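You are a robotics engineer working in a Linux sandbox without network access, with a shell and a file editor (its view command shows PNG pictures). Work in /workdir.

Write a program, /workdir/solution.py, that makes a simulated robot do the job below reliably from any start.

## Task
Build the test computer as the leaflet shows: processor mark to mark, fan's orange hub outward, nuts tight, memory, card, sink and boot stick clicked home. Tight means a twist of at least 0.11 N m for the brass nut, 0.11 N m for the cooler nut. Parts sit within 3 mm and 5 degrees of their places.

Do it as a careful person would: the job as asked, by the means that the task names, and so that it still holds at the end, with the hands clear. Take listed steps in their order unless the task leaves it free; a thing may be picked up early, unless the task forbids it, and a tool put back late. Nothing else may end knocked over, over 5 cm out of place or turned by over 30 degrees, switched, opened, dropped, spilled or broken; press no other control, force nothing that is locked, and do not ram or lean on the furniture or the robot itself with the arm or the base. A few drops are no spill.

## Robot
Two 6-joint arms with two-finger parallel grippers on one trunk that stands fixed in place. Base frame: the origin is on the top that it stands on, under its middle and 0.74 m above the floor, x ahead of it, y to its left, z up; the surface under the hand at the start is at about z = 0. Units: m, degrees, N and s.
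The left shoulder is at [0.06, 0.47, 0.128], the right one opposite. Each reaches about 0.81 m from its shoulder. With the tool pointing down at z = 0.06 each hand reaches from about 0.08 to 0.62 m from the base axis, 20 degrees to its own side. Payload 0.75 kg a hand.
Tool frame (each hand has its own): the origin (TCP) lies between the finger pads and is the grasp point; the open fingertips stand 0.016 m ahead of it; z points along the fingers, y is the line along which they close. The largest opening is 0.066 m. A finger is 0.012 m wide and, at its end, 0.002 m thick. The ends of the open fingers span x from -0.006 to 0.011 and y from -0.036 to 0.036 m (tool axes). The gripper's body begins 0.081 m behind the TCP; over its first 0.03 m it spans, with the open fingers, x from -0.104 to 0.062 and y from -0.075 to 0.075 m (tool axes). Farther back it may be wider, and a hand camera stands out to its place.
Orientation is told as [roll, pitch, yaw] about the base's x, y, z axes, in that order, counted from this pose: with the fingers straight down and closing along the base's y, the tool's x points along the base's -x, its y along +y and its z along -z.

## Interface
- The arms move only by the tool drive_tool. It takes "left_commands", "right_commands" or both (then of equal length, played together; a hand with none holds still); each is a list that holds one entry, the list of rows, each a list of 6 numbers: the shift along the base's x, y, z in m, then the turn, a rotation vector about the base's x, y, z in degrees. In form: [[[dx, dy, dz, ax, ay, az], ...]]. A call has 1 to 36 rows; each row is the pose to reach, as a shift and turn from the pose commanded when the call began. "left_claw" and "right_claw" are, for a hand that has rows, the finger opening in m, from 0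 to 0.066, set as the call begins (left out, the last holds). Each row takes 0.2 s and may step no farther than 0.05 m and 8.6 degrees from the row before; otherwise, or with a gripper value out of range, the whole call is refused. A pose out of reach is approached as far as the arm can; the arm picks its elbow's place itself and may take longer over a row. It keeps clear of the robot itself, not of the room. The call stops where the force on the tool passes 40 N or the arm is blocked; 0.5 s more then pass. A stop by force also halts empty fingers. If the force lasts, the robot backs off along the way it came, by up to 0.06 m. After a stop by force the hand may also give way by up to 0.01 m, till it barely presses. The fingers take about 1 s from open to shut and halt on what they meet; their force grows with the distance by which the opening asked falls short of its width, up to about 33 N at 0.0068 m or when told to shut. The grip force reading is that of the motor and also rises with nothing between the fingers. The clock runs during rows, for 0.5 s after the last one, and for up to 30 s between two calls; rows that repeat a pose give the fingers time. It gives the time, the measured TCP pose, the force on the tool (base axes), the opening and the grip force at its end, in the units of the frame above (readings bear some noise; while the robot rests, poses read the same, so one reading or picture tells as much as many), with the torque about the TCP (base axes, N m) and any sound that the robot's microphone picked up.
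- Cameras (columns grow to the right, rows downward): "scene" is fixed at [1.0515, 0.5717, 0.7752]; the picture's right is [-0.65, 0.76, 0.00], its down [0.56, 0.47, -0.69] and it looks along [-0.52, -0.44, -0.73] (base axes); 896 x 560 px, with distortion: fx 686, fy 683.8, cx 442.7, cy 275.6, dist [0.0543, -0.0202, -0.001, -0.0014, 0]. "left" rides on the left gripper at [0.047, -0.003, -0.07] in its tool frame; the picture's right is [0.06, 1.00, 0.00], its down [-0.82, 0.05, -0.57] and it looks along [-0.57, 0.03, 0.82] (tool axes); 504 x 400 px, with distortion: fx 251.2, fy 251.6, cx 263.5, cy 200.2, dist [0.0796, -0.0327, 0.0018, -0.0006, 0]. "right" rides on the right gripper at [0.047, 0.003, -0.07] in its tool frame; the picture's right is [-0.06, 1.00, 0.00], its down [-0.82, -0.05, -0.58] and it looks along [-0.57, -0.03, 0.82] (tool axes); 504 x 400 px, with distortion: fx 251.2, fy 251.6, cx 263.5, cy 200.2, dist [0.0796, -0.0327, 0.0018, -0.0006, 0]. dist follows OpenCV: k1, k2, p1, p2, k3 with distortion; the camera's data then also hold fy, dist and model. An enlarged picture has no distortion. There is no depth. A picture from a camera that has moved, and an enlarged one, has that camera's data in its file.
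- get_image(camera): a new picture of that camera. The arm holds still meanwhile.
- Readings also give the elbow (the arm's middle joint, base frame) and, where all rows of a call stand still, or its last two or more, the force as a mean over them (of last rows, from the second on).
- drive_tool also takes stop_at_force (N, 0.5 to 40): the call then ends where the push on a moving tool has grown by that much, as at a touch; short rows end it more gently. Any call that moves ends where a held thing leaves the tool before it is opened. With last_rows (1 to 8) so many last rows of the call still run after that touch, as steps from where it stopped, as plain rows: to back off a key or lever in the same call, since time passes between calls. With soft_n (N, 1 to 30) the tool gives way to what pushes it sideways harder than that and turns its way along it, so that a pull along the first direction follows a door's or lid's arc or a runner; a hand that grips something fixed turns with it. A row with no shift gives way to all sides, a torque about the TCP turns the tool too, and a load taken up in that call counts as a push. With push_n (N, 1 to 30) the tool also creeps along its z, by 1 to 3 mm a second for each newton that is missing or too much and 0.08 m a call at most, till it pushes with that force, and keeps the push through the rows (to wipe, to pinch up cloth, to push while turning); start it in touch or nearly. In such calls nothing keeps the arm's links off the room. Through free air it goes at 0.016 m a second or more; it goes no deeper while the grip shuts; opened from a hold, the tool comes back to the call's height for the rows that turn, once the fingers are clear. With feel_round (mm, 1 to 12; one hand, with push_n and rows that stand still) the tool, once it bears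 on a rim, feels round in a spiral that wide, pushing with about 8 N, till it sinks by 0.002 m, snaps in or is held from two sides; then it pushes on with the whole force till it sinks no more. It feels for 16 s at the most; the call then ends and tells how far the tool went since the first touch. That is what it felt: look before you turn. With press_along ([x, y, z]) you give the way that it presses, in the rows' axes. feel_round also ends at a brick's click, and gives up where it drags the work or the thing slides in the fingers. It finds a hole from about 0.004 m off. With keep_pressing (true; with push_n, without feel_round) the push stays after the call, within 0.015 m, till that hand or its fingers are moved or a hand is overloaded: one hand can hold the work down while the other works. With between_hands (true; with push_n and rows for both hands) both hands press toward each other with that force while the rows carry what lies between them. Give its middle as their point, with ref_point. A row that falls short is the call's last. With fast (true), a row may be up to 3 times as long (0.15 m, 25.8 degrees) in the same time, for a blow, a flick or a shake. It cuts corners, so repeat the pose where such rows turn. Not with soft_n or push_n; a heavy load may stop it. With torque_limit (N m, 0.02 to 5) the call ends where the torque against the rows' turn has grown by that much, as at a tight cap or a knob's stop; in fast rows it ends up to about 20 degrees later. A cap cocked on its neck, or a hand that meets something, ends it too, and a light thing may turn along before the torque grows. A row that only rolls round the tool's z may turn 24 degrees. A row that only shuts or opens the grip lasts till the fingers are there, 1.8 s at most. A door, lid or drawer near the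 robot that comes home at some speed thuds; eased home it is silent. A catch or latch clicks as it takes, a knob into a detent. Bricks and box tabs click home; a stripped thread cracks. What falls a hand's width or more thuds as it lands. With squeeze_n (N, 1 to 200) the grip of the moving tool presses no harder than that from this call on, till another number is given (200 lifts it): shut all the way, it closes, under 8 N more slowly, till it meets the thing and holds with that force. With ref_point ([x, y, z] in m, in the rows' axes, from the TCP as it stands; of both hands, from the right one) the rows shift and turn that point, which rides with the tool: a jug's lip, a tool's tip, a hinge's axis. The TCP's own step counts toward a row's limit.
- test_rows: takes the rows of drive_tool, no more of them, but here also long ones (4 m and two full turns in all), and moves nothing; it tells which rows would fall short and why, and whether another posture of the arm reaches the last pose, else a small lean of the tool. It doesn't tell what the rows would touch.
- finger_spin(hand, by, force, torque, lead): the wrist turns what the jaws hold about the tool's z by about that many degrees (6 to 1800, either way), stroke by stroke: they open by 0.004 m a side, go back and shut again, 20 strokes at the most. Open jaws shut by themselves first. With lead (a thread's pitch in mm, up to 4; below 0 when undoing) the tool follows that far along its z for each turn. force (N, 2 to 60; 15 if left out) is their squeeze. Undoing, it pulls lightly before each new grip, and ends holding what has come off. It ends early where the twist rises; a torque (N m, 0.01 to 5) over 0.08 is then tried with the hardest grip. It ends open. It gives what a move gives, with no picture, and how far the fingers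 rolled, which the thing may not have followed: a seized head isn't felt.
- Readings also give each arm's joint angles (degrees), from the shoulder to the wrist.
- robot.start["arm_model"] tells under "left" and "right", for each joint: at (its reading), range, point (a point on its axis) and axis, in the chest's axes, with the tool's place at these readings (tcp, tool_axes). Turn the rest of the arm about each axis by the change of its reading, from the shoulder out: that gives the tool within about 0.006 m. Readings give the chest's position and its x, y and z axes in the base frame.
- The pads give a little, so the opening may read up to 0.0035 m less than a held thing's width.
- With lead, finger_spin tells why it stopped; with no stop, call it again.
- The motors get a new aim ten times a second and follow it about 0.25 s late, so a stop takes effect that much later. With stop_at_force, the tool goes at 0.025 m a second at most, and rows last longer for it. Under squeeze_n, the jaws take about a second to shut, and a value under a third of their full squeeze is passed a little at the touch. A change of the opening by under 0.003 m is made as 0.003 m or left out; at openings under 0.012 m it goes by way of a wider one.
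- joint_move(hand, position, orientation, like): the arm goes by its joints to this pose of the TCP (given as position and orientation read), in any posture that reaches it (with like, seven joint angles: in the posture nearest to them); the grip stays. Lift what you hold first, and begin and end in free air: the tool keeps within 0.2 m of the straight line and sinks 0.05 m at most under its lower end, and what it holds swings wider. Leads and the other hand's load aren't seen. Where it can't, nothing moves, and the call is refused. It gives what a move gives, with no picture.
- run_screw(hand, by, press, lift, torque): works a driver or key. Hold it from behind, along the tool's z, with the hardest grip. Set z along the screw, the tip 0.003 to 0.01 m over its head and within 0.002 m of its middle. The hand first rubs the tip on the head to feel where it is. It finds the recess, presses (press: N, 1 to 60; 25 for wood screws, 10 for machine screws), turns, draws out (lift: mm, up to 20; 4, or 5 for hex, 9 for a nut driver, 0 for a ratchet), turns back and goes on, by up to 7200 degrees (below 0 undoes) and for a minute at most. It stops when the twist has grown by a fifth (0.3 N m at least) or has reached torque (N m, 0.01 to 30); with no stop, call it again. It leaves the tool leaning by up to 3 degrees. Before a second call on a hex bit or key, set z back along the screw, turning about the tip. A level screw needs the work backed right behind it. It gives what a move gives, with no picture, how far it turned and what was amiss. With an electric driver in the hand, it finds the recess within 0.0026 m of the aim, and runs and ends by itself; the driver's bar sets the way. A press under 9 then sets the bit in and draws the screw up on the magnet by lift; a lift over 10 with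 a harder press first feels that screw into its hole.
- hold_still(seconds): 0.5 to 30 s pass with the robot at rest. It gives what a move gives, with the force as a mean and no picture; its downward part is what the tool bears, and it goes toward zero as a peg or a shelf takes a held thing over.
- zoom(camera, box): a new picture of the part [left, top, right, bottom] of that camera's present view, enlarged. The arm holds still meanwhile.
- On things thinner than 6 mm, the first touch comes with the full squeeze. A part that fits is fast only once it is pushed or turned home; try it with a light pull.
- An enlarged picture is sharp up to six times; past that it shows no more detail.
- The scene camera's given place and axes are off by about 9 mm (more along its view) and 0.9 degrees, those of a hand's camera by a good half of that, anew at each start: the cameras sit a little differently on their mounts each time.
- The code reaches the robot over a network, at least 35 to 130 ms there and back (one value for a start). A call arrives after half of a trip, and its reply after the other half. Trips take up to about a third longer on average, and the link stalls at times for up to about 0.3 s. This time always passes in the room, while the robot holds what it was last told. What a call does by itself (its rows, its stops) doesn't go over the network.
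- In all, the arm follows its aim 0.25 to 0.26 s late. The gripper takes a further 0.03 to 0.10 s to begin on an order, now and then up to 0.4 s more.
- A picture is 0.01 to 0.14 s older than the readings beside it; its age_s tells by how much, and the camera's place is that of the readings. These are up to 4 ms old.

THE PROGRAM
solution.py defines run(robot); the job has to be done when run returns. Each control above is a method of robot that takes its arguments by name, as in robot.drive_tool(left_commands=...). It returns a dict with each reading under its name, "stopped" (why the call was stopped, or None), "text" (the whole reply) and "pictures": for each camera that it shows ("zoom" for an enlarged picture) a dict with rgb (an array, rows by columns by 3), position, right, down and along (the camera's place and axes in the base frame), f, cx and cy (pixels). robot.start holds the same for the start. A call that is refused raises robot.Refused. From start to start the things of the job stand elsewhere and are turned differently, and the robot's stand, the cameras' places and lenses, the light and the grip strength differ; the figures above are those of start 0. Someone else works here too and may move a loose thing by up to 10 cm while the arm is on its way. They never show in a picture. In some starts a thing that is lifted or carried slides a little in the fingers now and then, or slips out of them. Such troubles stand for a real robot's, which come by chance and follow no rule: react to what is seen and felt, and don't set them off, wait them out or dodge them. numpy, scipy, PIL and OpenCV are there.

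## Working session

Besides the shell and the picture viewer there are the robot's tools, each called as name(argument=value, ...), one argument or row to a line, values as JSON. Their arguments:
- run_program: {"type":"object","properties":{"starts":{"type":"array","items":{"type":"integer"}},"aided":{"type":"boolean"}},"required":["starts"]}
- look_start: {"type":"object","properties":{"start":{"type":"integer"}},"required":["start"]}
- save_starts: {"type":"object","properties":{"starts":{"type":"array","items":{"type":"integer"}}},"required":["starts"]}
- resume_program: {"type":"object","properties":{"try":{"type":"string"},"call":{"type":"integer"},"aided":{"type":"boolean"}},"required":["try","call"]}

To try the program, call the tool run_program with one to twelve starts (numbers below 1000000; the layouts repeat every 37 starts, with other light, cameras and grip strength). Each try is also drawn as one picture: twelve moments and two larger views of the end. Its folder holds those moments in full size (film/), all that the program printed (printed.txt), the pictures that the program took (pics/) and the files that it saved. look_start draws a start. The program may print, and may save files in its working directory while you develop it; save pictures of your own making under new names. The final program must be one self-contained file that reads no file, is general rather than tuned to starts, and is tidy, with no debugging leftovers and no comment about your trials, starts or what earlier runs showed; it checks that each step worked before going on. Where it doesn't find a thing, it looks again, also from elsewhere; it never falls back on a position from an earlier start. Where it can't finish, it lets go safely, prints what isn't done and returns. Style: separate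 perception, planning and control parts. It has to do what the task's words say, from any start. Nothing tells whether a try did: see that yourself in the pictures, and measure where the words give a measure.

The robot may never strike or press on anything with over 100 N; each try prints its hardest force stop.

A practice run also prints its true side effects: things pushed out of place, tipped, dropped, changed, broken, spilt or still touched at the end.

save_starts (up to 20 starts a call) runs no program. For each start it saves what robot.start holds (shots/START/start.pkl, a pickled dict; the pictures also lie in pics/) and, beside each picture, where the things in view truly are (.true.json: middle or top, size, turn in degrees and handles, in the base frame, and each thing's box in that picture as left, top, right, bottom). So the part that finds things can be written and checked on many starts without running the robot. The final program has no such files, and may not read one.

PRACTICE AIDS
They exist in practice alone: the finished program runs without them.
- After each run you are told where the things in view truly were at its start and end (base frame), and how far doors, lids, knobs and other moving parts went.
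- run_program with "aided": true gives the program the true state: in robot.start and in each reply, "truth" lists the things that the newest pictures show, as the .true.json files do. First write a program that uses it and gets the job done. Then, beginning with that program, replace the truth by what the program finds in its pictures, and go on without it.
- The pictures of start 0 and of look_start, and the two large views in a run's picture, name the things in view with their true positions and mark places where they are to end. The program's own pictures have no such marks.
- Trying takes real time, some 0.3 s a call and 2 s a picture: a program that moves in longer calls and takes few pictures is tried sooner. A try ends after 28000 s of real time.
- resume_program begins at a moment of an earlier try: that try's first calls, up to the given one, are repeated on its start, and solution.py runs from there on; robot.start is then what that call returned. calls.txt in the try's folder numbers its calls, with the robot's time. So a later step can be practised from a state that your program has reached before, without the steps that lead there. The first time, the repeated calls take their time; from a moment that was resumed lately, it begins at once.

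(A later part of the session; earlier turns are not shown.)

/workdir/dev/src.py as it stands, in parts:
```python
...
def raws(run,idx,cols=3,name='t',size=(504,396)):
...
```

View /workdir/runs/020_start26/film.png

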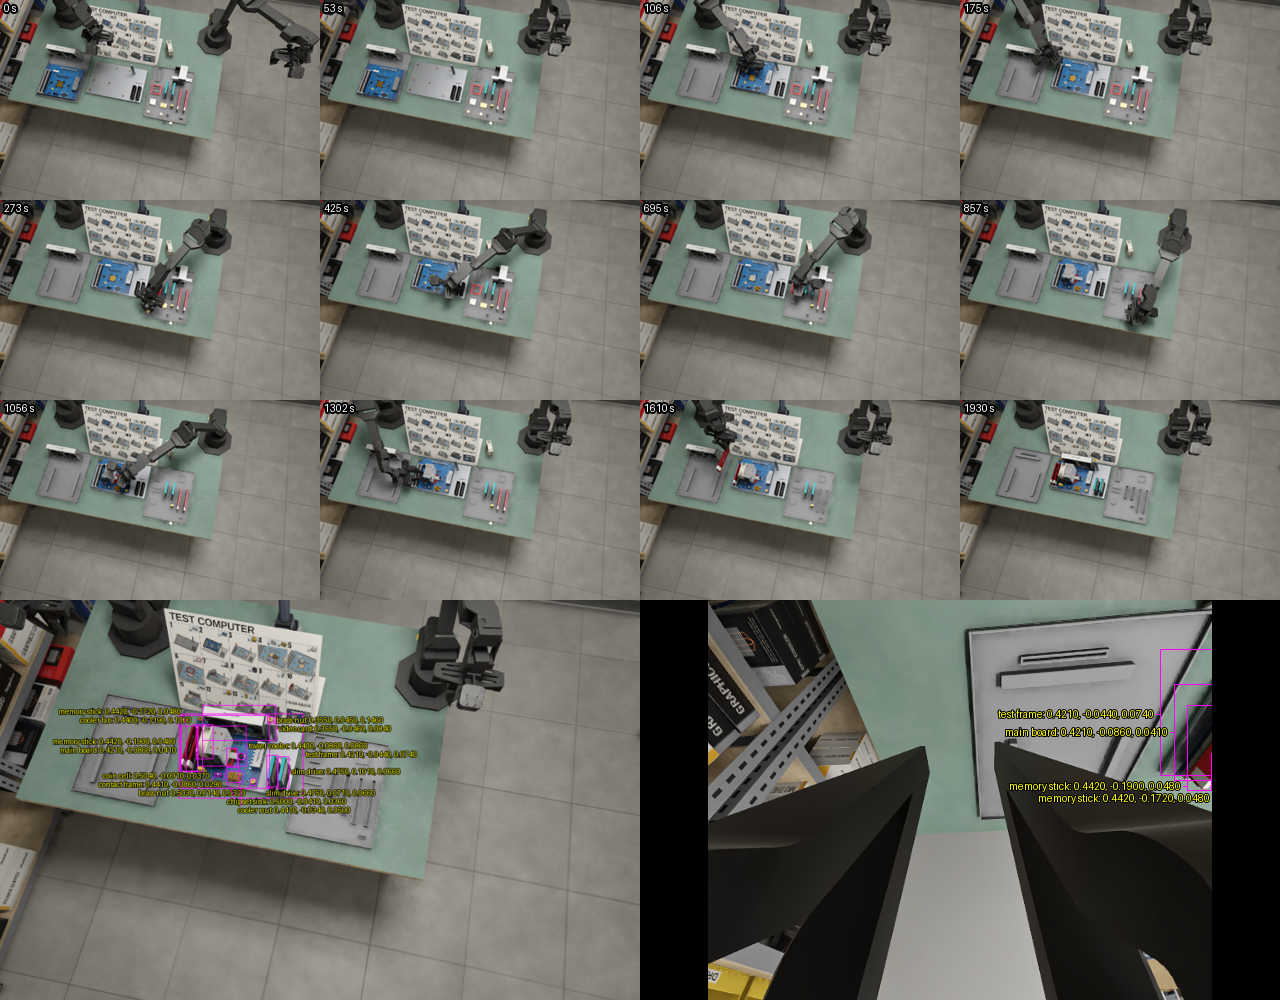

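```bash
cd /workdir; for n in 20 21 23 25 26 22; do echo == $n; grep -E "SURVEY|twins fan|twins test|twins proc" runs/020_start$n/log.txt | cut -c1-420; done; awk '/===== 10/,/===== 11/' runs/020_start26/log.txt | cut -c1-160 | head -70
```

```text
== 20
[39 69] SURVEY [('brass nut', array([147.2, 294.5,   3.4,  -0. ,  -0.1,   3.1])), ('brass nut', array([146.9, 257.2,   3.6,   0. ,   0.1,  -0.8])), ('brass nut', array([146.8, 220.1,   3.6,   0.1,   0. ,  -0.9])), ('cooler nut', array([146.8, 331.8,   3.9,  -0. ,   0.1,  -3.3])), ('cooler nut', array([147.1, 368.9,   3.8,   0.1,   0.2,   0.3])), ('chipset sink', array([106.3, 308.9,   4.5,  -0.5,  -0. ,  84.2])), ('t
[282 456] twins processor scene [454.92  19.64  17.64  33.64] 469
[764 1298] twins fan scene [ 1200.44 -1200.44] 1247
== 21
[37 54] SURVEY [('brass nut', array([164.3, 338.5,   4.2,   0.1,   0.1,  -4.8])), ('brass nut', array([133.3, 330.1,   3.8,   0. ,   0.1,   0.9])), ('brass nut', array([-61.5, 286.1,   4. ,  -0. ,   0.1,   0.8])), ('cooler nut', array([146.4, 370.2,   3.7,   0. ,   0.1,  -5.8])), ('cooler nut', array([187.4, 409.4,  -0.6,   0. ,  -0. ,   2.1])), ('chipset sink', array([ 91.1, 300.3,   4.3,  -0.4,   0.4, 179.9])), ('f
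[378 578] twins processor scene [489.1  104.85 110.85 108.85] 550
[824 1360] twins fan scene [-416.  416.] 416
== 23
[37 52] SURVEY [('brass nut', array([154.3, 452.8,   0.1,   0.1,   0.1,  -6.3])), ('brass nut', array([185.2, 336.3,  -0.1,   0.1,   0.1,   1.9])), ('brass nut', array([146.1, 220.4,   3.9,   0.1,   0.2,   0.9])), ('cooler nut', array([146.2, 351.1,   3.6,   0. ,   0.2,  -3.1])), ('cooler nut', array([-72.7, 272.6,   4. ,   0. ,  -0. ,   4. ])), ('chipset sink', array([ 90.7, 299.1,   4.3,  -0.6,  -0.1,  -0.3])), ('f
[390 644] twins processor scene [281.78 172.18 170.18 176.18] 498
[392 647] twins processor left [379.84  14.1   20.1    4.1 ] 402
[882 1572] twins fan scene [-257.  257.] 257
== 25
[36 59] SURVEY [('brass nut', array([-58.5, 287.7,   4. ,  -0.2,  -0. ,   3.9])), ('brass nut', array([159.6, 292.6,   4.1,  -0.1,  -0.2,  -3.4])), ('brass nut', array([146.6, 220.1,   3.6,   0.1,   0.1,   0.4])), ('cooler nut', array([146.7, 332. ,   3.8,  -0. ,   0.1,   1.8])), ('cooler nut', array([190. , 332.3,  -1. ,   0. ,  -0.1,  -2.1])), ('chipset sink', array([ 90.9, 299.2,   4.7,  -0.4,   0.6, 179.7])), ('f
[300 470] twins processor scene [500.29 -13.06   8.94  22.94] 502
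[693 1162] twins fan scene [ 1030.57 -1030.57] 1074
== 26
[37 53] SURVEY [('brass nut', array([187.4, 358.9,  -0.7,  -0. ,  -0.2,   3.8])), ('brass nut', array([147.4, 294.5,   3.3,  -0.1,  -0.2,  -4. ])), ('brass nut', array([147.6, 219.4,   3.9,  -0.1,  -0.1,   1.9])), ('cooler nut', array([146.7, 332.3,   3.8,   0.1,  -0.1,  -5.2])), ('cooler nut', array([187.1, 323.3,  -0.2,  -0.1,  -0.2,  -3.3])), ('chipset sink', array([ 90.9, 299.4,   4.7,  -0.5,   1.3, 179.9])), ('f
[389 598] twins processor scene [279.12  29.28  35.28  35.28] 304
[856 1394] twins fan scene [ 23.5 -23.5] 51
== 22
[36 49] SURVEY [('brass nut', array([136. , 294.5,   3.9,   0.1,   0. ,  -2.5])), ('brass nut', array([186.4, 323. ,   0.2,  -0. ,   0.1,   3.3])), ('brass nut', array([145.7, 257.6,   4.1,   0.1,   0.1,   1.1])), ('cooler nut', array([145.8, 331.9,   3.7,   0. ,   0.1,  -4.8])), ('cooler nut', array([129.8, 455.6,  -0. ,  -0.1,  -0.1,  -1.2])), ('chipset sink', array([ 90.4, 298.8,   4.5,  -0.3,   0.8, 179.8]))]
[328 500] twins processor scene [324.52 113.22 115.22 121.22] 433
[724 1160] twins fan scene [ 3.11 -3.11] 63
[727 1171] twins fan left [ 184.45 -184.45] 262
[855 1394] ===== 10 fan
[856 1394]    #304 scene fan: ok s=0.74 n=627 z=0.8 [0.1 0.1 0.4] [-0.   0.1  0. ]
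[856 1394] twins fan scene [ 23.5 -23.5] 51
[856 1394] ROUTE fan [('l', 1, 30), ('l', 3, 30), ('r', 5, 8), ('r', 7, 8)] False
[859 1408]    #305 left trays: ok s=0.90 n=73 z=2.6 [ 1.9 -0.1  1.4] [ 0.  -0.2 -0. ]
[859 1408]    #306 left fan: ok s=0.95 n=281 z=1.0 [-0.3 -0.1 -0.7] [ 0.  -0.1 -0.2]
[862 1411] at grasp 0.66 False [ 0.61  0.09 -0.22] [ 0.1 -0.1 -0.7]
[863 1412] grip fan 24.1 25.0 32.7
[865 1413]    #307 left fan: ok s=0.95 n=294 z=1.1 [ 0.7  0.2 -0.2] [ 0.5  0.4 -0.1]
[865 1413] taken [ 0.51  0.09 -5.2 ] 24.1 [-1.2  0.8  0.1 -0.6  0.2 -0.2]
[868 1424]    #308 left main board: ok s=0.65 n=232 z=0.8 [-0.4  0.1 -0.3] [ 0.  -0.1 -0.1]
[868 1424]    #309 left fan: ok s=0.78 n=294 z=0.5 [-0.   0.1 -0. ] [-0.4  0.1  0.1]
[868 1424] sight [1 1] [ 0.6 -1.3 17.7 -0.3  0.2 -0.1]
[871 1428] lower -0.5 1.5 [0. 0.] 0.0 [-0.2 -0.5  0.7  0.  -0.1 -0.3] [-5.88  9.11  0.57]
[874 1430] ROUTE fan [('r', 5, 8), ('r', 7, 8)] False
[877 1439]    #310 right main board: ok s=0.61 n=458 z=1.8 [ 0.4  0.2 -1.1] [-0.1 -0.1 -0.1]
[877 1439]    #311 right fan: ok s=0.77 n=170 z=0.7 [ 0.7 -0.3  0.6] [0.2 0.3 0. ]
[882 1444] at grasp 1.22 False [0.1  0.88 0.46] [-2.5 -2.3 -1.4]
[883 1445] grip fan 24.1 25.0 33.2
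[885 1447]    #312 right fan: ok s=0.74 n=245 z=0.6 [ 0.1 -0.3 -0. ] [0.3 0.3 0.4]
[885 1447] taken [ 0.81  0.59 -4.3 ] 24.1 [-2.2  0.2  0.5 -0.3 -1.1 -0.4]
[887 1454]    #313 right main board: ok s=0.59 n=338 z=0.9 [0.3 0.4 0.5] [-0.  -0.   0.1]
[887 1454]    #314 right fan: ok s=0.69 n=246 z=0.7 [ 0.1 -0.1 -0. ] [ 0.   0.  -0.2]
[888 1454]    #315 scene main board: ok s=0.64 n=350 z=1.2 [ 0.  -0.5  0. ] [ 0.  -0.   0.1]
[888 1454]    #316 scene fan: ok s=0.80 n=488 z=2.5 [0.5 0.2 0.5] [ 0.7 -0.8 -0.1]
[888 1454] sight [1 1 1 1] [-1.5 -6.6 56.5  0.4 -0.5  0. ]
[891 1457]    #317 right main board: ok s=0.61 n=322 z=0.8 [-0.   0.1  0.2] [-0.  -0.   0.1]
[891 1457]    #318 right fan: ok s=0.73 n=245 z=0.6 [ 0.  -0.  -0.1] [ 0.   0.5 -0. ]
[892 1457]    #319 scene main board: ok s=0.64 n=335 z=0.7 [ 0.  -0.1  0. ] [ 0. -0. -0.]
[892 1457]    #320 scene fan: ok s=0.85 n=417 z=1.5 [-0.2  0.1  0.4] [-0.  -0.5  0.1]
[892 1457] sight [1 1 1 1] [ 0.3 -1.1 47.   0.1 -0.4 -0.1]
[895 1460] enter 0 0.71
[896 1461] lower 40.0 2 [0. 0.] 0.0 [-0.8 -0.3 36.7 -0.7  0.6  0.3] [-8.51 -7.09 -3.2 ]
[897 1462] lower 12.0 2 [0. 0.] 0.0 [-0.4 -0.5 11.9 -1.   1.  -0.1] [5.7 5.1 7.1]
[898 1463] lower 9.5 0 [0. 0.] 0.0 [-0.7 -0.1 10.4  0.   0.  -0.1] [8.81 8.69 2.5 ]
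[902 1466]    #321 right main board: ok s=0.63 n=384 z=1.2 [0.2 0.5 0.3] [-0.1 -0.   0.1]
[902 1466]    #322 right fan: ok s=0.86 n=167 z=1.5 [-0.4  0.1  1.6] [ 0.3 -0.4 -0.2]
[903 1466]    #323 scene main board: ok s=0.66 n=396 z=0.7 [-0.1 -0.2  0. ] [-0.  0. -0.]
[903 1466]    #324 scene fan: NO s=0.38 n=316 z=2.4 [-0.2  0.5 -0.5] [-0.2  0.1  0.1]
[903 1466] REVIEW fan [np.True_, np.False_] True 0.0 2.02 [ 0.1  0.4  1.7  0.3 -0.4 -0.1]
[903 1466] ===== 11 memory stick
```

```bash
cd /workdir; cat > /tmp/v.py <<'EOF'
from src import *
raws('020_start26',[856,859,865,877,887,902,903,888,892],3)
EOF
./py /tmp/v.py; grep -n "def fan" -A22 src/b_models.py; grep -n "def contest" -B2 -A28 src/c_vision.py
```

```text
152:def fan():
153-    solids = [box((-40, 40), (8.4 * side, 12.5 * side), (0, 80), CREAM) for side in (1, -1)]
154-    return Shape(solids + [rod((40, 0), 40, (-8.4, 8.4), CREAM, 1, 24, False),
155-                           rod((40, 0), 37, (-12.53, 12.53), BROWN, 1, 32),
156-                           rod((40, 0), 10, (-12.56, 0), ORANGE, 1, 12, False),
157-                           rod((40, 0), 13, (0, 12.56), CREAM, 1, 12, False)])
158-
159-
160-def memory():
161-    return Shape([bevelled((-63.1, 63.1), (-3.3, 3.3), (9, 40), RED, 0.95), box((-66.5, 66.5), (-0.8, 0.8), (0, 31), BLACK),
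162-                  box((44, 60.2), (-3.5, 3.5), (9, 40.2), WHITE)])
163-
164-
165-def card():
166-    solids = [box((0.9, 30), (-80, 90.2), (12.2, 105.1), WHITE), box((-0.8, 0.8), (-80.2, 91.5), (8, 105.3), BLACK),
167-              box((-0.8, 0.8), (-44.5, 44.5), (0, 8), BRASS, False), box((-2, 29), (96.2, 97.2), (4.9, 112), GREY),
168-              box((3.1, 24.7), (97.2, 122), (110.4, 112), STEEL), spot(14, 111, 2.9, 112, SLATE)]
169-    for y in (-37.1, 46.9):
170-        solids += [rod((y, 58.9), 38.3, (29.9, 30.02), BLACK, 0, 32), rod((y, 58.9), 10, (29.9, 30.05), TEAL, 0, 12, False)]
171-    return Shape(solids)
172-
173-
174-def boot_stick():
464-        return chosen[np.argsort((share(1.5 * width) - inner)[chosen])]
465-
466:    def contest(self, shape, places):
467-        """How well each of some poses of a shape suits the view, summed over the pixels where their colours differ."""
468-        hits = [cast(self.view, self.pixels, [(shape, place)]) for place in places]
469-        colours = np.array([hit.colour for hit in hits])
470-        telling = np.all([hit.depth < self.depth.ravel() for hit in hits], axis=0) & (np.ptp(colours, axis=0).max(axis=1) > 50)
471-        suits = self.suits(self.tones.reshape(-1, 3)[telling], colours[:, telling])
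472-        return np.clip(suits - suits.mean(axis=0), -1, 1).sum(axis=1), telling.sum()
473-
474-    def score(self, shape, axes, positions, contrast=0.0):
475-        """How well the view bears out a shape with these axes at each of some positions, and nothing like it round it.
476-        With contrast it counts for the shape if what is round it is quite unlike it."""
477-        points, normals, owners = shape.patches
478-        facing = np.maximum(unit(self.view.pose[:3, 3] - positions) @ (normals @ axes.T).T, 0)
479-        shown = facing.max(axis=0) > 0.1
480-        pixels, depth = self.view.project(positions[:, None] + points[shown] @ axes.T)
481-        cells = self._cells(pixels)
482-        weights = facing[:, shown] * (self.view.inside(pixels) & (depth > NEAR) & (depth < self.depth[cells] + 4 * MM))
483-        colours, which = np.unique(shape.colours[owners[shown]], axis=0, return_inverse=True)
484-        favours = np.array([self.favour(tuple(colour)) for colour in colours])
485-        scores = (favours[(which.ravel(), *cells)] * weights).sum(axis=1) / np.sqrt(weights.sum(axis=1) * facing.sum(axis=1) + 1e-6)
486-        good = np.flatnonzero(scores > 0.2)
487-        if len(good):
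488-            ways = np.array([rot(Z * turn)[0, :2] for turn in np.arange(0, 360, 22.5) * DEG])
489-            rim = np.take_along_axis(pixels[good], (pixels[good] @ ways.T).argmax(axis=1)[..., None], axis=1)
490-            ring = rim + ways * (2 * self.STEP + 0.08 * np.ptp(rim, axis=1).max(axis=1))[:, None, None]
491-            around = favours.max(axis=0)[self._cells(ring)]
492-            scores[good] -= np.maximum(around, 0).mean(axis=1) * np.minimum(scores[good] / 2, 1)
493-            scores[good] += contrast * np.clip(-around, 0, 1.5).mean(axis=1)
494-        return scores
```

View /workdir/pics/t.png

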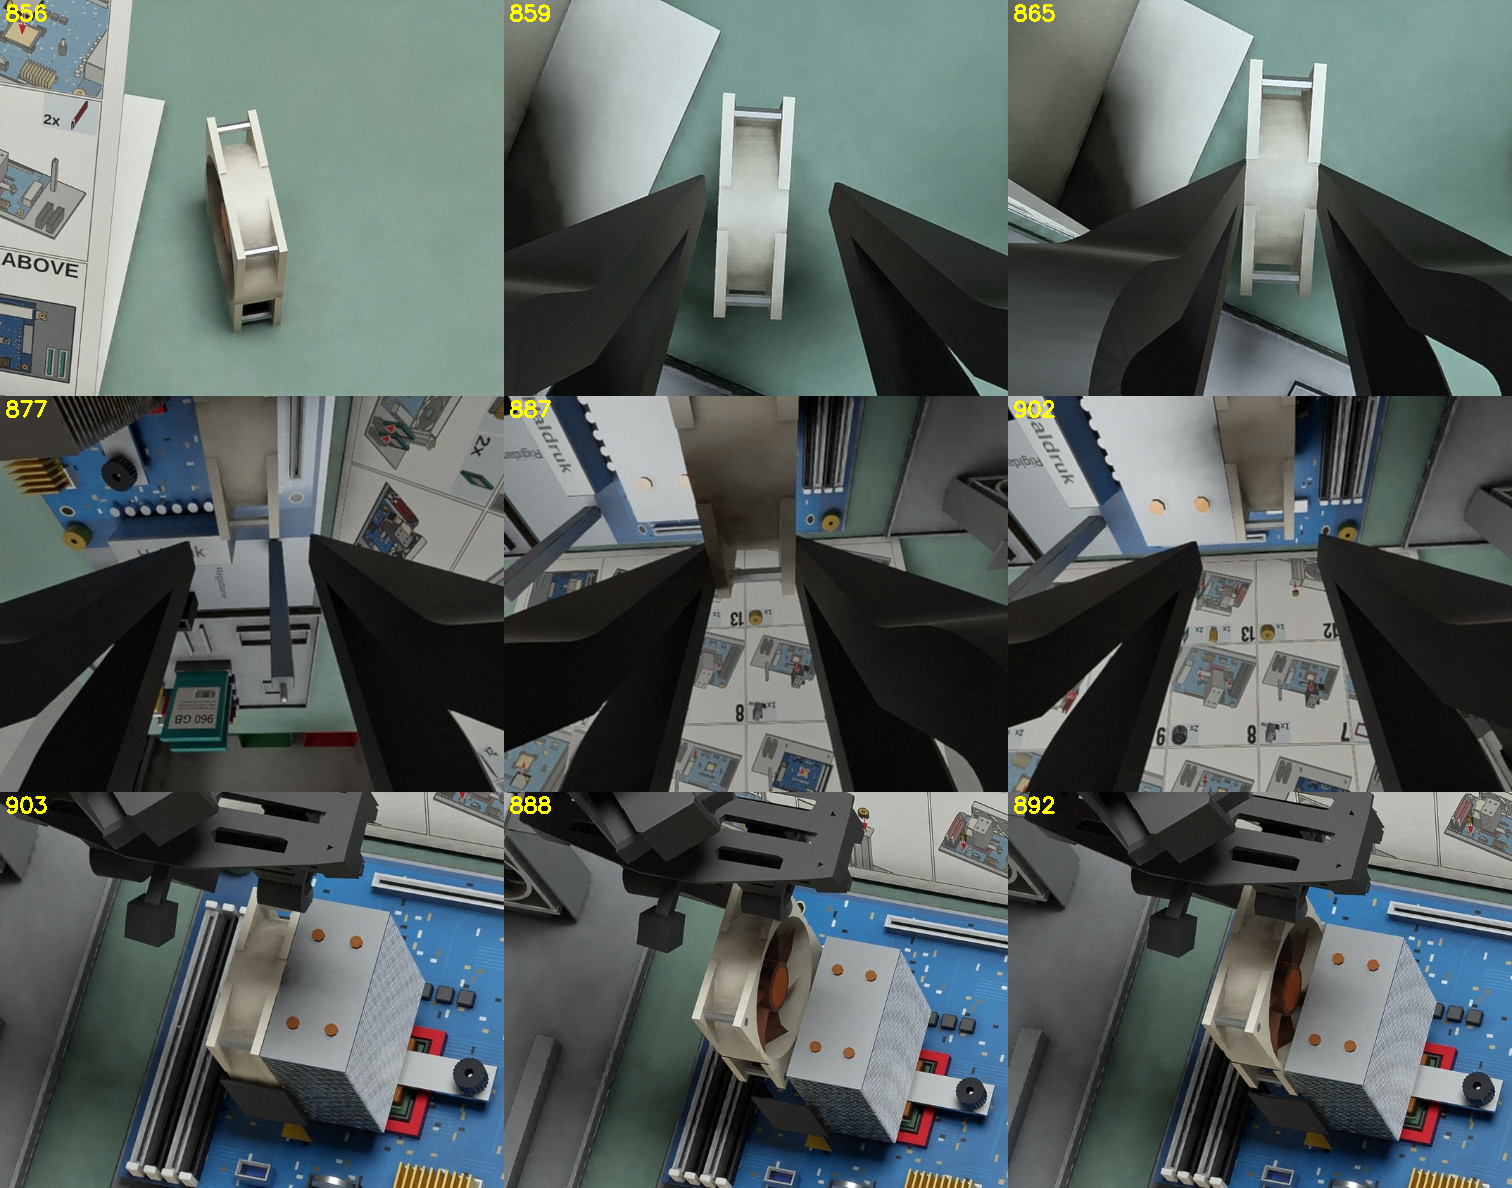

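```bash
cd /workdir; for n in 20 21 22 23 24 25 26 27 28 29 30 31; do echo "== $n clicks: $(awk '/=====/{s=$4} /heard/{printf "%s:%s ", s, $5}' runs/020_start$n/log.txt)"; grep -E "TWIST" runs/020_start$n/log.txt | sed -e 's/  */ /g' | cut -c1-130; done
```

```text
== 20 clicks: 4:snap 11:snap 12:snap 13:snap 15:snap 
[134 235] TWIST True 0.06 23.7 [-0.01 0.04 0.07 0.02 0.11 0.18]
[217 387] TWIST True 0.09 23.7 [0.01 0.07 0.06 0.05 0.11 0.09]
[481 777] TWIST True 0.1 23.7 [ 0.01 -0.01 0.04 0.1 0.06 0.1 ]
[702 1179] TWIST False 0.11 23.7 [ 0.04 0.01 0.03 0.04 0.05 -0.02 0.01 0.08 0.01 0.07]
[761 1298] TWIST False 0.11 23.7 [0.09 0.08 0.05 0.06 0.13 0.02 0.03 0.1 ]
[1050 1707] TWIST True 0.11 23.7 [-0.01 0. 0. 0.05 0.16 0.18]
== 21 clicks: 4:snap 11:snap 12:snap 13:snap 15:snap 
[166 260] TWIST True 0.1 23.7 [ 0. -0.03 0.03 0.03 0.14 0.11]
[275 454] TWIST True 0.09 23.7 [0.04 0.03 0.04 0.21 0.12 0.11]
[670 1079] TWIST True 0.1 23.7 [0.03 0.04 0.02 0.06 0.12 0.17]
[821 1360] TWIST True 0.0 23.7 [0. 0.08 0.1 0.07 0.11 0.13 0.12 0.17]
[1141 1799] TWIST True 0.11 23.7 [-0.03 0.01 0.02 -0.02 0.18 0.2 ]
== 22 clicks: 4:snap 11:snap 12:snap 13:snap 15:snap 
[175 259] TWIST True 0.09 23.7 [0.04 0.01 0.04 0.07 0.13 0.1 ]
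[263 435] TWIST True 0.08 23.7 [0.01 0.03 0.03 0.08 0.14 0.11]
[558 878] TWIST True 0.08 23.7 [ 0.03 0.07 0.03 -0.02 0.13 0.1 ]
[721 1160] TWIST True 0.08 23.7 [-0.03 0.09 0.13 -0.05 0.16 0.13 0.11 0.14 0.18 0.08]
[1013 1566] TWIST True 0.1 23.7 [ 0. 0.02 -0.02 0.02 0.16 0.14]
== 23 clicks: 4:snap 11:snap 12:snap 13:snap 15:snap 
[195 348] TWIST True 0.11 23.7 [0.02 0.03 0.05 0.06 0.18 0.13]
[298 526] TWIST True 0.09 23.7 [-0.01 0. 0.03 0.04 0.12 0.08]
[682 1202] TWIST True 0.07 21.7 [0.08 0.05 0.08 0.11 0.08 0.14]
[879 1572] TWIST True 0.13 23.7 [ 0.04 0.04 -0.01 0.08 0.03 0.08 0.06 0.1 0.09 0.14]
[1241 2048] TWIST True 0.08 23.7 [0.03 0.01 0. 0.03 0.11 0.12]
== 24 clicks: 4:snap 11:snap 12:snap 13:snap 15:snap 
[187 271] TWIST True 0.11 23.7 [ 0.04 -0.02 0.01 0.07 0.13 0.08]
[303 477] TWIST True 0.11 23.7 [ 0. -0.03 0.04 0.12 0.1 0.1 ]
[693 1086] TWIST True 0.1 23.7 [0.05 0.06 0.03 0.05 0.11 0.03 0.12 0.14]
[872 1398] TWIST True 0.08 21.7 [0.02 0.02 0.05 0.17 0.05 0.15 0.17 0.16 0.11 0.12]
[1185 1855] TWIST True 0.1 23.7 [0.02 0.02 0.03 0.01 0.12 0.1 ]
== 25 clicks: 4:snap 11:snap 12:snap 13:snap 15:snap 
[146 249] TWIST True 0.13 23.7 [-0.01 0.01 0.01 0.03 0.12 0.12]
[236 403] TWIST True 0.08 23.7 [ 0.01 0.01 0.03 -0.01 0.16 0.11]
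[542 876] TWIST True 0.1 23.7 [0.01 0.04 0.01 0.04 0.14 0.1 ]
[690 1162] TWIST True 0.06 23.7 [0.09 0.08 0.13 0.1 0.14 0.14 0.12 0.13]
[980 1581] TWIST True 0.08 23.7 [ 0.04 -0. -0.01 0.06 0.15 0.1 ]
== 26 clicks: 4:snap 11:snap 12:snap 13:snap 15:snap 
[176 261] TWIST True 0.12 23.7 [ 0.01 -0.05 0.01 0.02 0.13 0.08]
[282 465] TWIST True 0.08 23.7 [-0. 0.02 0.01 0.07 0.15 0.1 ]
[674 1089] TWIST True 0.09 23.7 [ 0. -0.01 -0.02 0.03 0.03 0.13 0.08 0.1 ]
[853 1394] TWIST True 0.11 23.7 [0.02 0.04 0.07 0.11 0.07 0.09 0.15 0.14 0.12 0.02]
[1137 1805] TWIST True 0.1 23.7 [-0.04 0.01 0.01 0.01 0.08 0.08]
== 27 clicks: 4:snap 11:snap 12:snap 13:snap 15:snap 
[183 281] TWIST True 0.06 23.7 [0.02 0.02 0.03 0.02 0.15 0.14]
[290 476] TWIST True 0.08 23.7 [ 0.01 0. -0.11 0.11 0.12 0.2 ]
[666 1094] TWIST True 0.09 23.7 [0.02 0.06 0.01 0.02 0.18 0.08 0. 0.08]
[834 1410] TWIST True 0.16 23.7 [ 0.02 -0.05 0.01 0.07 0.1 0.12 0. 0.11 0.08 0.12]
[1112 1820] TWIST True 0.09 23.7 [-0.04 -0.03 -0.02 0.01 0.08 0.08]
== 28 clicks: 4:snap 11:snap 12:snap 13:snap 15:snap 
[147 226] TWIST True 0.14 23.7 [ 0. -0.02 -0.01 0.01 0.09 0.09]
[235 385] TWIST True 0.09 23.7 [-0.01 0.04 0.07 0.07 0.1 0.08]
[540 847] TWIST True 0.11 23.7 [0.04 0.07 0.03 0.09 0.02 0.09]
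[701 1144] TWIST True -0.02 23.7 [0.09 0.02 0.11 0.16 0.04 0.09 0.21 0.11]
[986 1543] TWIST True 0.1 23.7 [0.02 0.01 0.02 0.08 0.09 0.1 ]
== 29 clicks: 4:snap 11:snap 12:snap 13:snap 15:snap 
[184 298] TWIST True 0.06 23.7 [0.11 0.04 0.08 0.04 0.11 0.12]
[314 524] TWIST True 0.1 23.7 [ 0.01 -0.01 0.01 0.02 0. 0.14 0.09 0.1 ]
[677 1098] TWIST True 0.08 23.7 [0.02 0.04 0.04 0.04 0.09 0.11 0.07 0.16]
[864 1414] TWIST True 0.08 23.7 [0.08 0.11 0.03 0.04 0.11 0.08 0.09 0.14 0.08 0.12 0.15 0.19]
[1511 2208] TWIST True 0.08 23.7 [ 0.03 -0.01 -0.04 0.03 0.19 0.15]
== 30 clicks: 4:snap 10:thud 11:snap 12:snap 13:snap 15:snap 
[189 324] TWIST True 0.12 23.7 [-0.03 0.01 -0.04 -0.06 0.09 0.08]
[274 466] TWIST True 0.06 23.7 [ 0.01 0.02 -0.02 0.01 0.13 0.18]
[611 949] TWIST True 0.08 23.7 [0.07 0.02 0.07 0.07 0.11 0.08]
[786 1259] TWIST True 0.07 23.7 [0.09 0.02 0.17 0.11 0.15 0.1 0.07 0.1 0.11 0.19]
[1112 1976] TWIST True 0.04 23.7 [-0. 0.04 0.01 0.04 0.18 0.12]
== 31 clicks: 4:snap 11:snap 12:snap 13:snap 15:snap 
[175 266] TWIST True 0.11 23.7 [-0.01 -0.02 -0.05 0.02 0.12 0.09]
[326 592] TWIST False 0.09 23.7 [ 0.02 -0.01 0.01 0.04 0. -0.01]
[368 681] TWIST False 0.09 23.7 [ 0. 0. -0.02 0.03 0. -0.01]
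[674 1167] TWIST True 0.08 23.7 [0.02 0.01 0.04 0.05 0.1 0.12]
[841 1480] TWIST True 0.12 23.7 [-0.06 0.08 0.03 0.08 0.03 0.1 0.04 0.15 0.11 0.17]
[1165 1952] TWIST True 0.08 23.7 [0.06 0.07 0.05 0.05 0.09 0.11]
```

```bash
cd /workdir; awk '/===== 11/,/===== 13/' runs/020_start29/log.txt | grep -v '#' | sed -e 's/  */ /g' | cut -c1-140 | sed -n '1,150p'
```

```text
[917 1485] ===== 11 memory stick
[918 1485] twins memory stick scene [ 395.21 -395.21] 415
[918 1485] ROUTE memory stick [('l', 3, 8), ('l', 2, 49), ('r', 2, 49), ('r', 6, 23)] True
[926 1505] at grasp 1.41 False [ 1.2 -0.28 0.02] [-2.3 -0.1 -0.51]
[927 1506] grip memory stick 5.5 6.6 33.8
[929 1508] taken [ 2.81 0.6 -3.89] 5.5 [-1.6 0.2 -0.3 -0. -1. 0.1]
[931 1514] crept 0.81
[936 1521] meet 1.27 25.2 [-2.99 -5.5 -0.81] [ 4.2 -7.4 0.61]
[938 1523] meet 0.73 25.2 [-4.79 -6. -1.91] [ 4.2 -7.4 0.61]
[939 1524] grip memory stick 5.5 6.6 33.0
[942 1526] passed [-3.2 -0.1 1. -0. -1.8 -0.2]
[947 1541] sight [1 1 1 1] [ 1.3 4.1 22.5 0.7 -1.6 0.8]
[952 1545] sight [0 1 1 1] [ 1.2 -1.7 10. 0.2 -1.2 -0.7]
[954 1548] enter 0 0.36
[955 1549] lower -0.5 2 [0. 0.] 0.0 [-0.2 0.7 -0.6 0. 0.6 0.2] [-1.1 -2.7 2.6]
[956 1550] lower 0.5 1 [-1.2 -0.05] 2 [-0.9 -0.2 0.5 0.1 0.5 -0.3] [10. 6.71 -0.88]
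[958 1550] sight [0 1 1 1] [ 0. -0.1 6.7 0.4 -2.3 -0.3]
[959 1553] lower 0.5 1 [-1.2 -0.05] 1.5 [ 0.1 0.8 3.5 0.3 -0. 0.5] [-2.21 -4.3 5.19]
[960 1554] lower 0.5 1 [-1.2 -0.05] 1.5 [ 0.1 0.3 3.6 0.4 -0.1 0. ] [-0.5 -4.4 3.7]
[961 1555] lower 0.0 2 [-1.2 -0.05] 1.5 [ 0.1 0.3 4.7 0.8 -1. 0. ] [-2.11 -3.7 6.29]
[962 1556] lower 0.0 2 [-1.2 -0.05] 1.5 [-0. 0.4 4.6 0.2 -0.6 -0.1] [-5.3 -6.41 4.49]
[964 1556] sight [0 1 1 1] [ 1.1 0.7 6.4 0.3 -0.4 -0.1]
[964 1556] STUCK [ 1.1 0.7 6.4 0.3 -0.4 -0.1]
[967 1559] sight [0 1 1 1] [ 2.1 0.6 10.9 0.2 -0.6 0.4]
[970 1564] enter 0 1.79
[971 1565] lower -0.5 2 [0. 0.] 0.0 [ 1.8 1.7 8.5 0. -0.4 0.3] [-5.22 -6.61 12.79]
[972 1566] lower 6.53 3 [1.3 0.05] 1.0 [ 1.9 1.7 8.5 0. -0.4 0.3] [-4.41 -3.3 6.29]
[973 1566] lower 6.53 3 [-1.3 -0.05] 1.0 [ 1.2 1.2 8.4 0. -0.2 0.1] [3.8 2.1 1.21]
[974 1567] lower 6.64 3 [-1.3 -0.05] 2.5 [ 1.3 0.9 8.3 0.1 -0.1 0. ] [10.59 9.01 -1.38]
[975 1568] lower 6.63 3 [-0.05 1.3 ] 1.0 [ 1.2 1.2 8.1 0.1 -0. 0.2] [-2.51 -4.9 8.59]
[976 1569] lower 6.52 3 [ 0.05 -1.3 ] 1.0 [ 1.1 0.6 8.2 -0.1 -0. 0.3] [-3.21 -1.3 5.39]
[977 1570] lower 6.73 3 [ 0.05 -1.3 ] 2.5 [ 1.1 0.3 8.2 -0.1 -0. 0.1] [4.58 5.7 4.81]
[978 1571] lower 6.74 3 [0.88 0.95] 1.0 [ 1.1 0.3 8.2 0. 0. -0. ] [-4.52 -4.91 8.89]
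[979 1571] lower 6.73 3 [-0.88 -0.95] 1.0 [ 1. -0.3 8.4 -0.1 -0.1 0.1] [8.69 8.11 1.22]
[980 1572] lower 6.73 3 [-0.88 -0.95] 2.5 [ 1.1 -0.7 8.4 0.1 -0.2 0.2] [6.39 6.41 4.01]
[981 1573] lower 6.61 3 [-0.95 0.88] 1.0 [ 1. -0.9 8.6 0.1 -0.4 -0.3] [-2.21 -6. 8.39]
[982 1574] lower 6.54 3 [-0.95 0.88] 2.5 [ 0.9 -0.9 8.5 0.1 -0.4 -0.3] [-3.11 -7.4 6.49]
[983 1575] lower 6.54 3 [ 0.95 -0.88] 1.0 [ 0.9 0.1 8.6 -0.2 -0.4 0.5] [-4.52 -2.41 7.79]
[986 1576] sight [0 1 1 1] [-1.5 -0.8 5.1 -0.2 2.2 0. ]
[989 1580] enter 1 0.78
[990 1581] lower -0.5 2 [0. 0.] 0.0 [ 1.5 0.6 0.9 -0.2 0.7 -0. ] [-2.01 -2.1 6.9 ]
[991 1582] lower 0.25 3 [1.65 0.07] 1.0 [ 1.6 0.8 1. -0.4 0.6 0.1] [-5.61 -5.11 7.89]
[992 1583] lower 0.25 3 [-1.65 -0.07] 1.0 [ 1.2 0.6 1.1 -0.4 0.6 0.1] [11.3 6.81 -2.57]
[993 1584] lower 0.36 3 [-0.07 1.65] 1.0 [ 1.1 0.6 1.2 -0.4 0.5 -0.1] [-2.41 -7.5 6.79]
[994 1585] lower 0.26 3 [ 0.07 -1.65] 1.0 [ 1.2 0.1 2.1 0.2 -0.2 0.1] [ 7.99 9.81 -0.68]
[995 1586] lower 0.5 1 [-1.2 -0.05] 2 [ 2.1 0. 2.4 -0. -0.6 -0.1] [ 3.1 -2.6 2.51]
[997 1586] sight [0 1 1 1] [ 2.8 0.4 7.2 -0. -3.5 0.1]
[998 1589] lower 0.5 1 [-1.2 -0.05] 1.5 [ 2.8 0.7 4.2 -0.1 -1.2 0.2] [ 2.39 -0.2 6.21]
[999 1590] lower 0.5 1 [-1.2 -0.05] 1.5 [ 2.9 0.5 3.5 0.2 -0.6 0.2] [ 2.2 -3.7 2.6]
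[1000 1591] lower 0.5 1 [-1.2 -0.05] 1.5 [ 2.8 0.6 3.3 0.3 -0.4 0.2] [ 3.29 -0.1 5.71]
[1001 1592] lower 0.0 2 [-1.2 -0.05] 1.5 [ 2.7 0.8 4.5 0.5 -1.5 0.4] [ 1.49 -1.6 3.7 ]
[1002 1592] lower 0.0 2 [-1.2 -0.05] 1.5 [ 2. 1.1 4.8 0.2 -0.6 0.1] [-2.51 -5.1 5.59]
[1004 1592] sight [1 1 1 1] [ 3. 0.6 6.1 0.1 -1.5 -0.1]
[1004 1592] STUCK [ 3. 0.6 6.1 0.1 -1.5 -0.1]
[1006 1595] crept 0.98
[1007 1595] sight [0 1 1 0] [-0.7 -1.2 5.5 0.1 0.8 -0.5]
[1010 1600] enter 0 4.24
[1011 1600] lower -0.5 2 [0. 0.] 0.0 [ 3.3 -1.3 6.3 0.1 -0.2 -0.1] [-5.02 -7.11 12.99]
[1012 1601] lower 4.58 3 [1.3 0.05] 1.0 [ 3.3 -1.1 6.3 0. -0.2 0.1] [-3.01 -6.6 7.09]
[1013 1602] lower 4.59 3 [-1.3 -0.05] 1.0 [-0.3 0. 5. 0.1 -0. 0.2] [8.29 6.91 0.02]
[1014 1603] lower 3.47 3 [-1.3 -0.05] 2.5 [ 0.1 -0. 1.7 0.3 0.3 -0.1] [ 2.8 -0.6 2.21]
[1015 1604] lower 0.5 1 [-1.2 -0.05] 2 [ 1.1 -0.2 0.2 0.2 0.4 -0.1] [8.19 6.01 0.42]
[1017 1604] sight [0 1 1 1] [ 2.4 0.4 7.2 0.5 -4.1 0.1]
[1018 1607] lower 0.5 1 [-1.2 -0.05] 1.5 [ 2.5 0.3 3.5 1. -1.2 0.1] [4.6 1.5 0.41]
[1019 1608] lower 0.5 1 [-1.2 -0.05] 1.5 [ 2.5 0.3 3.8 0.8 -1.4 0. ] [ 1.69 -2.8 4.5 ]
[1020 1609] lower 0.5 1 [-1.2 -0.05] 1.5 [ 2.6 0.5 3.1 1. -0.8 0.2] [ 3.81 -0.8 -2.59]
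[1021 1610] lower 0.0 2 [-1.2 -0.05] 1.5 [ 2.2 0.5 3.3 -0. -0.8 0.2] [-3.1 -5.8 4.19]
[1022 1610] lower 0.0 2 [-1.2 -0.05] 1.5 [ 1.7 0.4 3.5 0.5 -1. 0. ] [-2.31 -2.4 5.99]
[1024 1610] sight [0 1 1 1] [ 2.6 0.5 5.3 0.6 -2.1 0.1]
[1024 1610] STUCK [ 2.6 0.5 5.3 0.6 -2.1 0.1]
[1027 1614] sight [1 1 1 1] [ 0.2 -0.9 5.5 0.4 0.5 -0.4]
memory stick: the memory stick sticks in its place
[1027 1614] TROUBLE Trouble('the memory stick sticks in its place') 
[1029 1618] ROUTE memory stick [('r', 0, 22), ('r', 1, 60), ('l', 1, 60), ('l', 0, 0), ('l', 1, 54), ('r', 1, 54), ('r', 4, 8)] True
[1032 1630] travel left 9 1.72
[1037 1638] meet 1.57 24.4 [ 1.3 0.4 -0.9] [0.49 0.2 2.5 ]
[1041 1642] meet 0.93 24.4 [-2.6 2.3 -0.01] [0.49 0.2 2.5 ]
[1042 1642] grip memory stick 5.5 6.6 32.6
[1045 1645] passed [-1.2 0.3 -1.8 -0.1 0.9 -0.1]
[1045 1645] ROUTE memory stick [('l', 0, 61), ('l', 1, 59), ('r', 1, 59), ('r', 4, 15)] True
[1053 1660] meet 0.79 24.4 [-2.6 -2.2 0.09] [ 5.4 -4.5 1.41]
[1054 1660] crept 0.7
[1057 1663] meet 0.75 24.4 [-1.4 -2.1 -1.1] [ 5.4 -4.5 1.41]
[1058 1665] grip memory stick 5.5 6.6 32.9
[1062 1667] passed [-4.1 0.1 4.7 -0.1 0.3 0.3]
[1062 1667] ROUTE memory stick [('r', 0, 58), ('r', 2, 15)] False
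[1062 1667] travel left 9 2.67
[1067 1684] sight [0 1 1 1] [ 2.4 -1.2 20.1 0.4 -0.5 0.5]
[1070 1686] sight [0 1 1 1] [-0.2 0.5 10.2 -0.1 0.3 -0.2]
[1073 1690] enter 0 1.34
[1074 1691] lower -0.5 2 [0. 0.] 0.0 [-0.8 -0.3 -3.7 -0. 0.2 -0.1] [ 0.09 -0. 2.9 ]
[1075 1692] lower 0.5 1 [-1.2 -0.05] 2 [-4. -0.1 -2.1 -0.4 0.5 0.1] [ 3.3 3.5 -2.69]
[1077 1692] sight [0 1 1 1] [-4.2 0.2 2.4 -0. -3.3 0.1]
[1078 1694] lower 0.5 1 [-1.2 -0.05] 1.5 [-4.3 1.8 1. 0.8 -0.4 0.1] [-2.79 -4.1 -0.81]
[1079 1695] lower 0.0 2 [-1.2 -0.05] 1.5 [-4.4 2.1 -1.1 0.1 0.5 0.1] [-6.89 -6.21 0.18]
[1080 1696] lower 0.0 2 [-1.2 -0.05] 1.5 [-3.6 0.9 0.7 -0. -0.6 0.1] [-4.79 -3.4 -1.11]
[1081 1696] crept 0.6
[1082 1696] sight [0 1 1 1] [-3.9 0.7 -0. 0. 1. -0. ]
[1082 1696] STUCK [-3.9 0.7 -0. 0. 1. -0. ]
[1085 1698] sight [0 1 1 1] [ 9.3 1.2 21.6 0.5 -4.7 0.3]
[1088 1703] enter 0 1.62
[1089 1704] lower -0.5 2 [0. 0.] 0.0 [ 2.2 0.4 6.9 0.1 -0.3 0.1] [-2.12 -4.7 10.79]
[1090 1705] lower 5.01 3 [1.3 0.05] 1.0 [ 2.2 0.3 6.7 0.2 -0.2 0.1] [-1.71 -2.1 6.9 ]
[1091 1706] lower 4.92 3 [-1.3 -0.05] 1.0 [ 1.7 -0.6 7.1 0.1 -0.5 -0.4] [10.49 8.01 0.62]
[1092 1706] lower 5.05 3 [-1.3 -0.05] 2.5 [ 1.6 -0.5 6.9 0.3 -0.4 -0.1] [6.09 3.9 4.51]
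[1093 1707] lower 4.95 3 [-0.05 1.3 ] 1.0 [ 1.6 -0.5 6.8 0.4 -0.3 -0.1] [-4.61 -6.81 5.29]
[1094 1708] lower 4.96 3 [-0.05 1.3 ] 2.5 [ 1.6 0.2 6.8 0.4 -0.4 -0.2] [-3. -7.4 5.09]
[1095 1709] lower 4.83 3 [ 0.05 -1.3 ] 1.0 [ 1.9 0.3 6.7 0.3 -0.4 0.2] [-2.71 -1. 4.99]
[1096 1710] lower 4.74 3 [ 0.05 -1.3 ] 2.5 [ 2. 0.1 6.7 0.2 -0.3 0.1] [-0.41 1.3 5.8 ]
[1097 1711] lower 4.77 3 [0.88 0.95] 1.0 [ 2. -0.4 6.6 -0.1 -0.3 -0. ] [-3.51 -4.3 6.19]
[1098 1711] lower 4.71 3 [-0.88 -0.95] 1.0 [ 2.1 -0.7 6.8 0. -0.5 -0.2] [10.79 8.31 0.83]
[1099 1712] lower 4.76 3 [-0.88 -0.95] 2.5 [ 2.1 -1.9 7.7 -0.2 -0.7 -0.1] [11.39 8.61 -0.27]
[1100 1713] lower 5.41 3 [-0.95 0.88] 1.0 [ 1.8 -1.2 7.3 -0. -0.7 -0.1] [-2.21 -4.8 5.69]
[1101 1714] lower 4.99 3 [-0.95 0.88] 2.5 [ 2. -1. 6.9 0.1 -0.4 -0.2] [-0.51 -5. 6.7 ]
[1102 1715] lower 4.95 3 [ 0.95 -0.88] 1.0 [ 2. -0.3 6.8 0.2 -0.3 0.3] [-2.81 -2.1 5.99]
[1104 1716] crept 1.59
[1106 1716] sight [1 1 1 1] [-0.3 -1.3 6.3 -0.3 3.2 0.3]
[1109 1720] enter 1 0.54
[1110 1721] lower -0.5 2 [0. 0.] 0.0 [ 2.3 -0.4 1.1 -0.7 0.1 -0.1] [-4.21 -4.31 4.39]
[1111 1722] lower -0.27 3 [1.65 0.07] 1.0 [ 2.7 0.1 1.2 -0.7 -0.1 0. ] [-0.31 -1. 6.6 ]
[1112 1723] lower -0.32 3 [-1.65 -0.07] 1.0 [ 2.5 -0.3 1.5 0.1 -0.3 -0. ] [11.29 9.91 -0.87]
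[1113 1724] lower -0.4 3 [-0.07 1.65] 1.0 [ 2.3 -0.3 1.4 0.3 -0.3 -0.1] [-3.21 -7. 5.59]
[1114 1725] lower -0.41 3 [ 0.07 -1.65] 1.0 [ 2.5 -0.3 1.7 0.3 -0.5 0.1] [10.79 9.11 -1.47]
[1115 1725] lower 0.5 1 [-1.2 -0.05] 2 [ 3.3 -0.5 2. 0.2 -0.6 -0.1] [ 4.61 -0.79 -4.39]
[1117 1725] sight [0 1 1 1] [ 2. -0. 5.4 1. -4.1 0.1]
[1118 1728] lower 0.5 1 [-1.2 -0.05] 1.5 [ 1.6 0.2 2.1 0.1 -0.8 -0. ] [-1.5 -4.1 -0.2]
[1119 1729] lower 0.5 1 [-1.2 -0.05] 1.5 [ 1.6 0.2 1.5 0.3 -0.4 0.1] [ 5.1 1.71 -1.09]
[1120 1730] lower 0.5 1 [-1.2 -0.05] 1.5 [ 1.5 0.2 1.5 0.3 -0.4 0.1] [ 4.3 0.9 -1.79]
[1121 1731] lower 0.0 2 [-1.2 -0.05] 1.5 [ 1.5 0.3 2.2 -0. -1.1 0.1] [-3. -5.7 1.49]
[1122 1732] lower 0.0 2 [-1.2 -0.05] 1.5 [ 1.3 0.6 3.2 0.4 -0.6 -0. ] [-4.4 -5.21 4.19]
[1124 1732] sight [0 1 1 1] [ 1.6 0.4 2.9 0.4 -0.6 -0.1]
[1129 1737] REVIEW memory stick [np.True_, np.True_] True 0.7 1.42 [ 0.4 0.1 0.8 0.3 -0.5 -0.1]
[1140 1756] push 8 [ 0.2 0.2 -0.2 -0. -0.1 -0. ] [ 0.48 0.9 10.3 ]
[1141 1757] push 12 [-0.1 0.2 -0.5 -0.1 0. 0. ] [-3.92 -2.71 11.89]
[1142 1758] push 16 [ 0.2 0.7 -0.6 0. 0.1 0.1] [-2.03 -1.41 15.8 ]
[1143 1759] push 20 [-0.3 -1.2 -0.6 -0.5 0.2 0.3] [ 0.07 -0.2 15.2 ]
[1144 1760] TEXT heard: snap
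[1144 1760] push 24 [-0.2 -0.9 -1.4 -0.3 0.4 0.2] [-5.74 -4.11 20.89]
[1146 1762] ===== 12 memory stick
[1147 1762] twins memory stick scene [ 482.67 -482.67] 495
[1147 1762] ROUTE memory stick [('l', 3, 8), ('l', 2, 49), ('r', 2, 49), ('r', 6, 23)] True
[1157 1779] at grasp 0.37 False [ 0.16 -0.2 -0.07] [ 5.1 0.01 -2.09]
[1158 1780] grip memory stick 5.5 6.6 32.9
[1160 1781] taken [ 1.71 -1.4 -4.1 ] 5.5 [-1. 0.2 1.1 -0.1 -0.9 -0.1]
[1165 1793] meet 0.84 25.0 [-1. -1.3 1.1] [ 5.71 -6.89 0.41]
[1166 1793] crept 0.75
[1169 1796] meet 1.36 25.0 [ 1.9 1.5 -0.6] [ 5.71 -6.89 0.41]
[1170 1797] grip memory stick 5.5 6.6 33.5
[1173 1800] passed [-2.9 -0.1 0.8 0. -1.8 -0.3]
[1178 1814] sight [1 1 1 1] [-0.1 0.3 19.6 0.5 -1.1 0.1]
```

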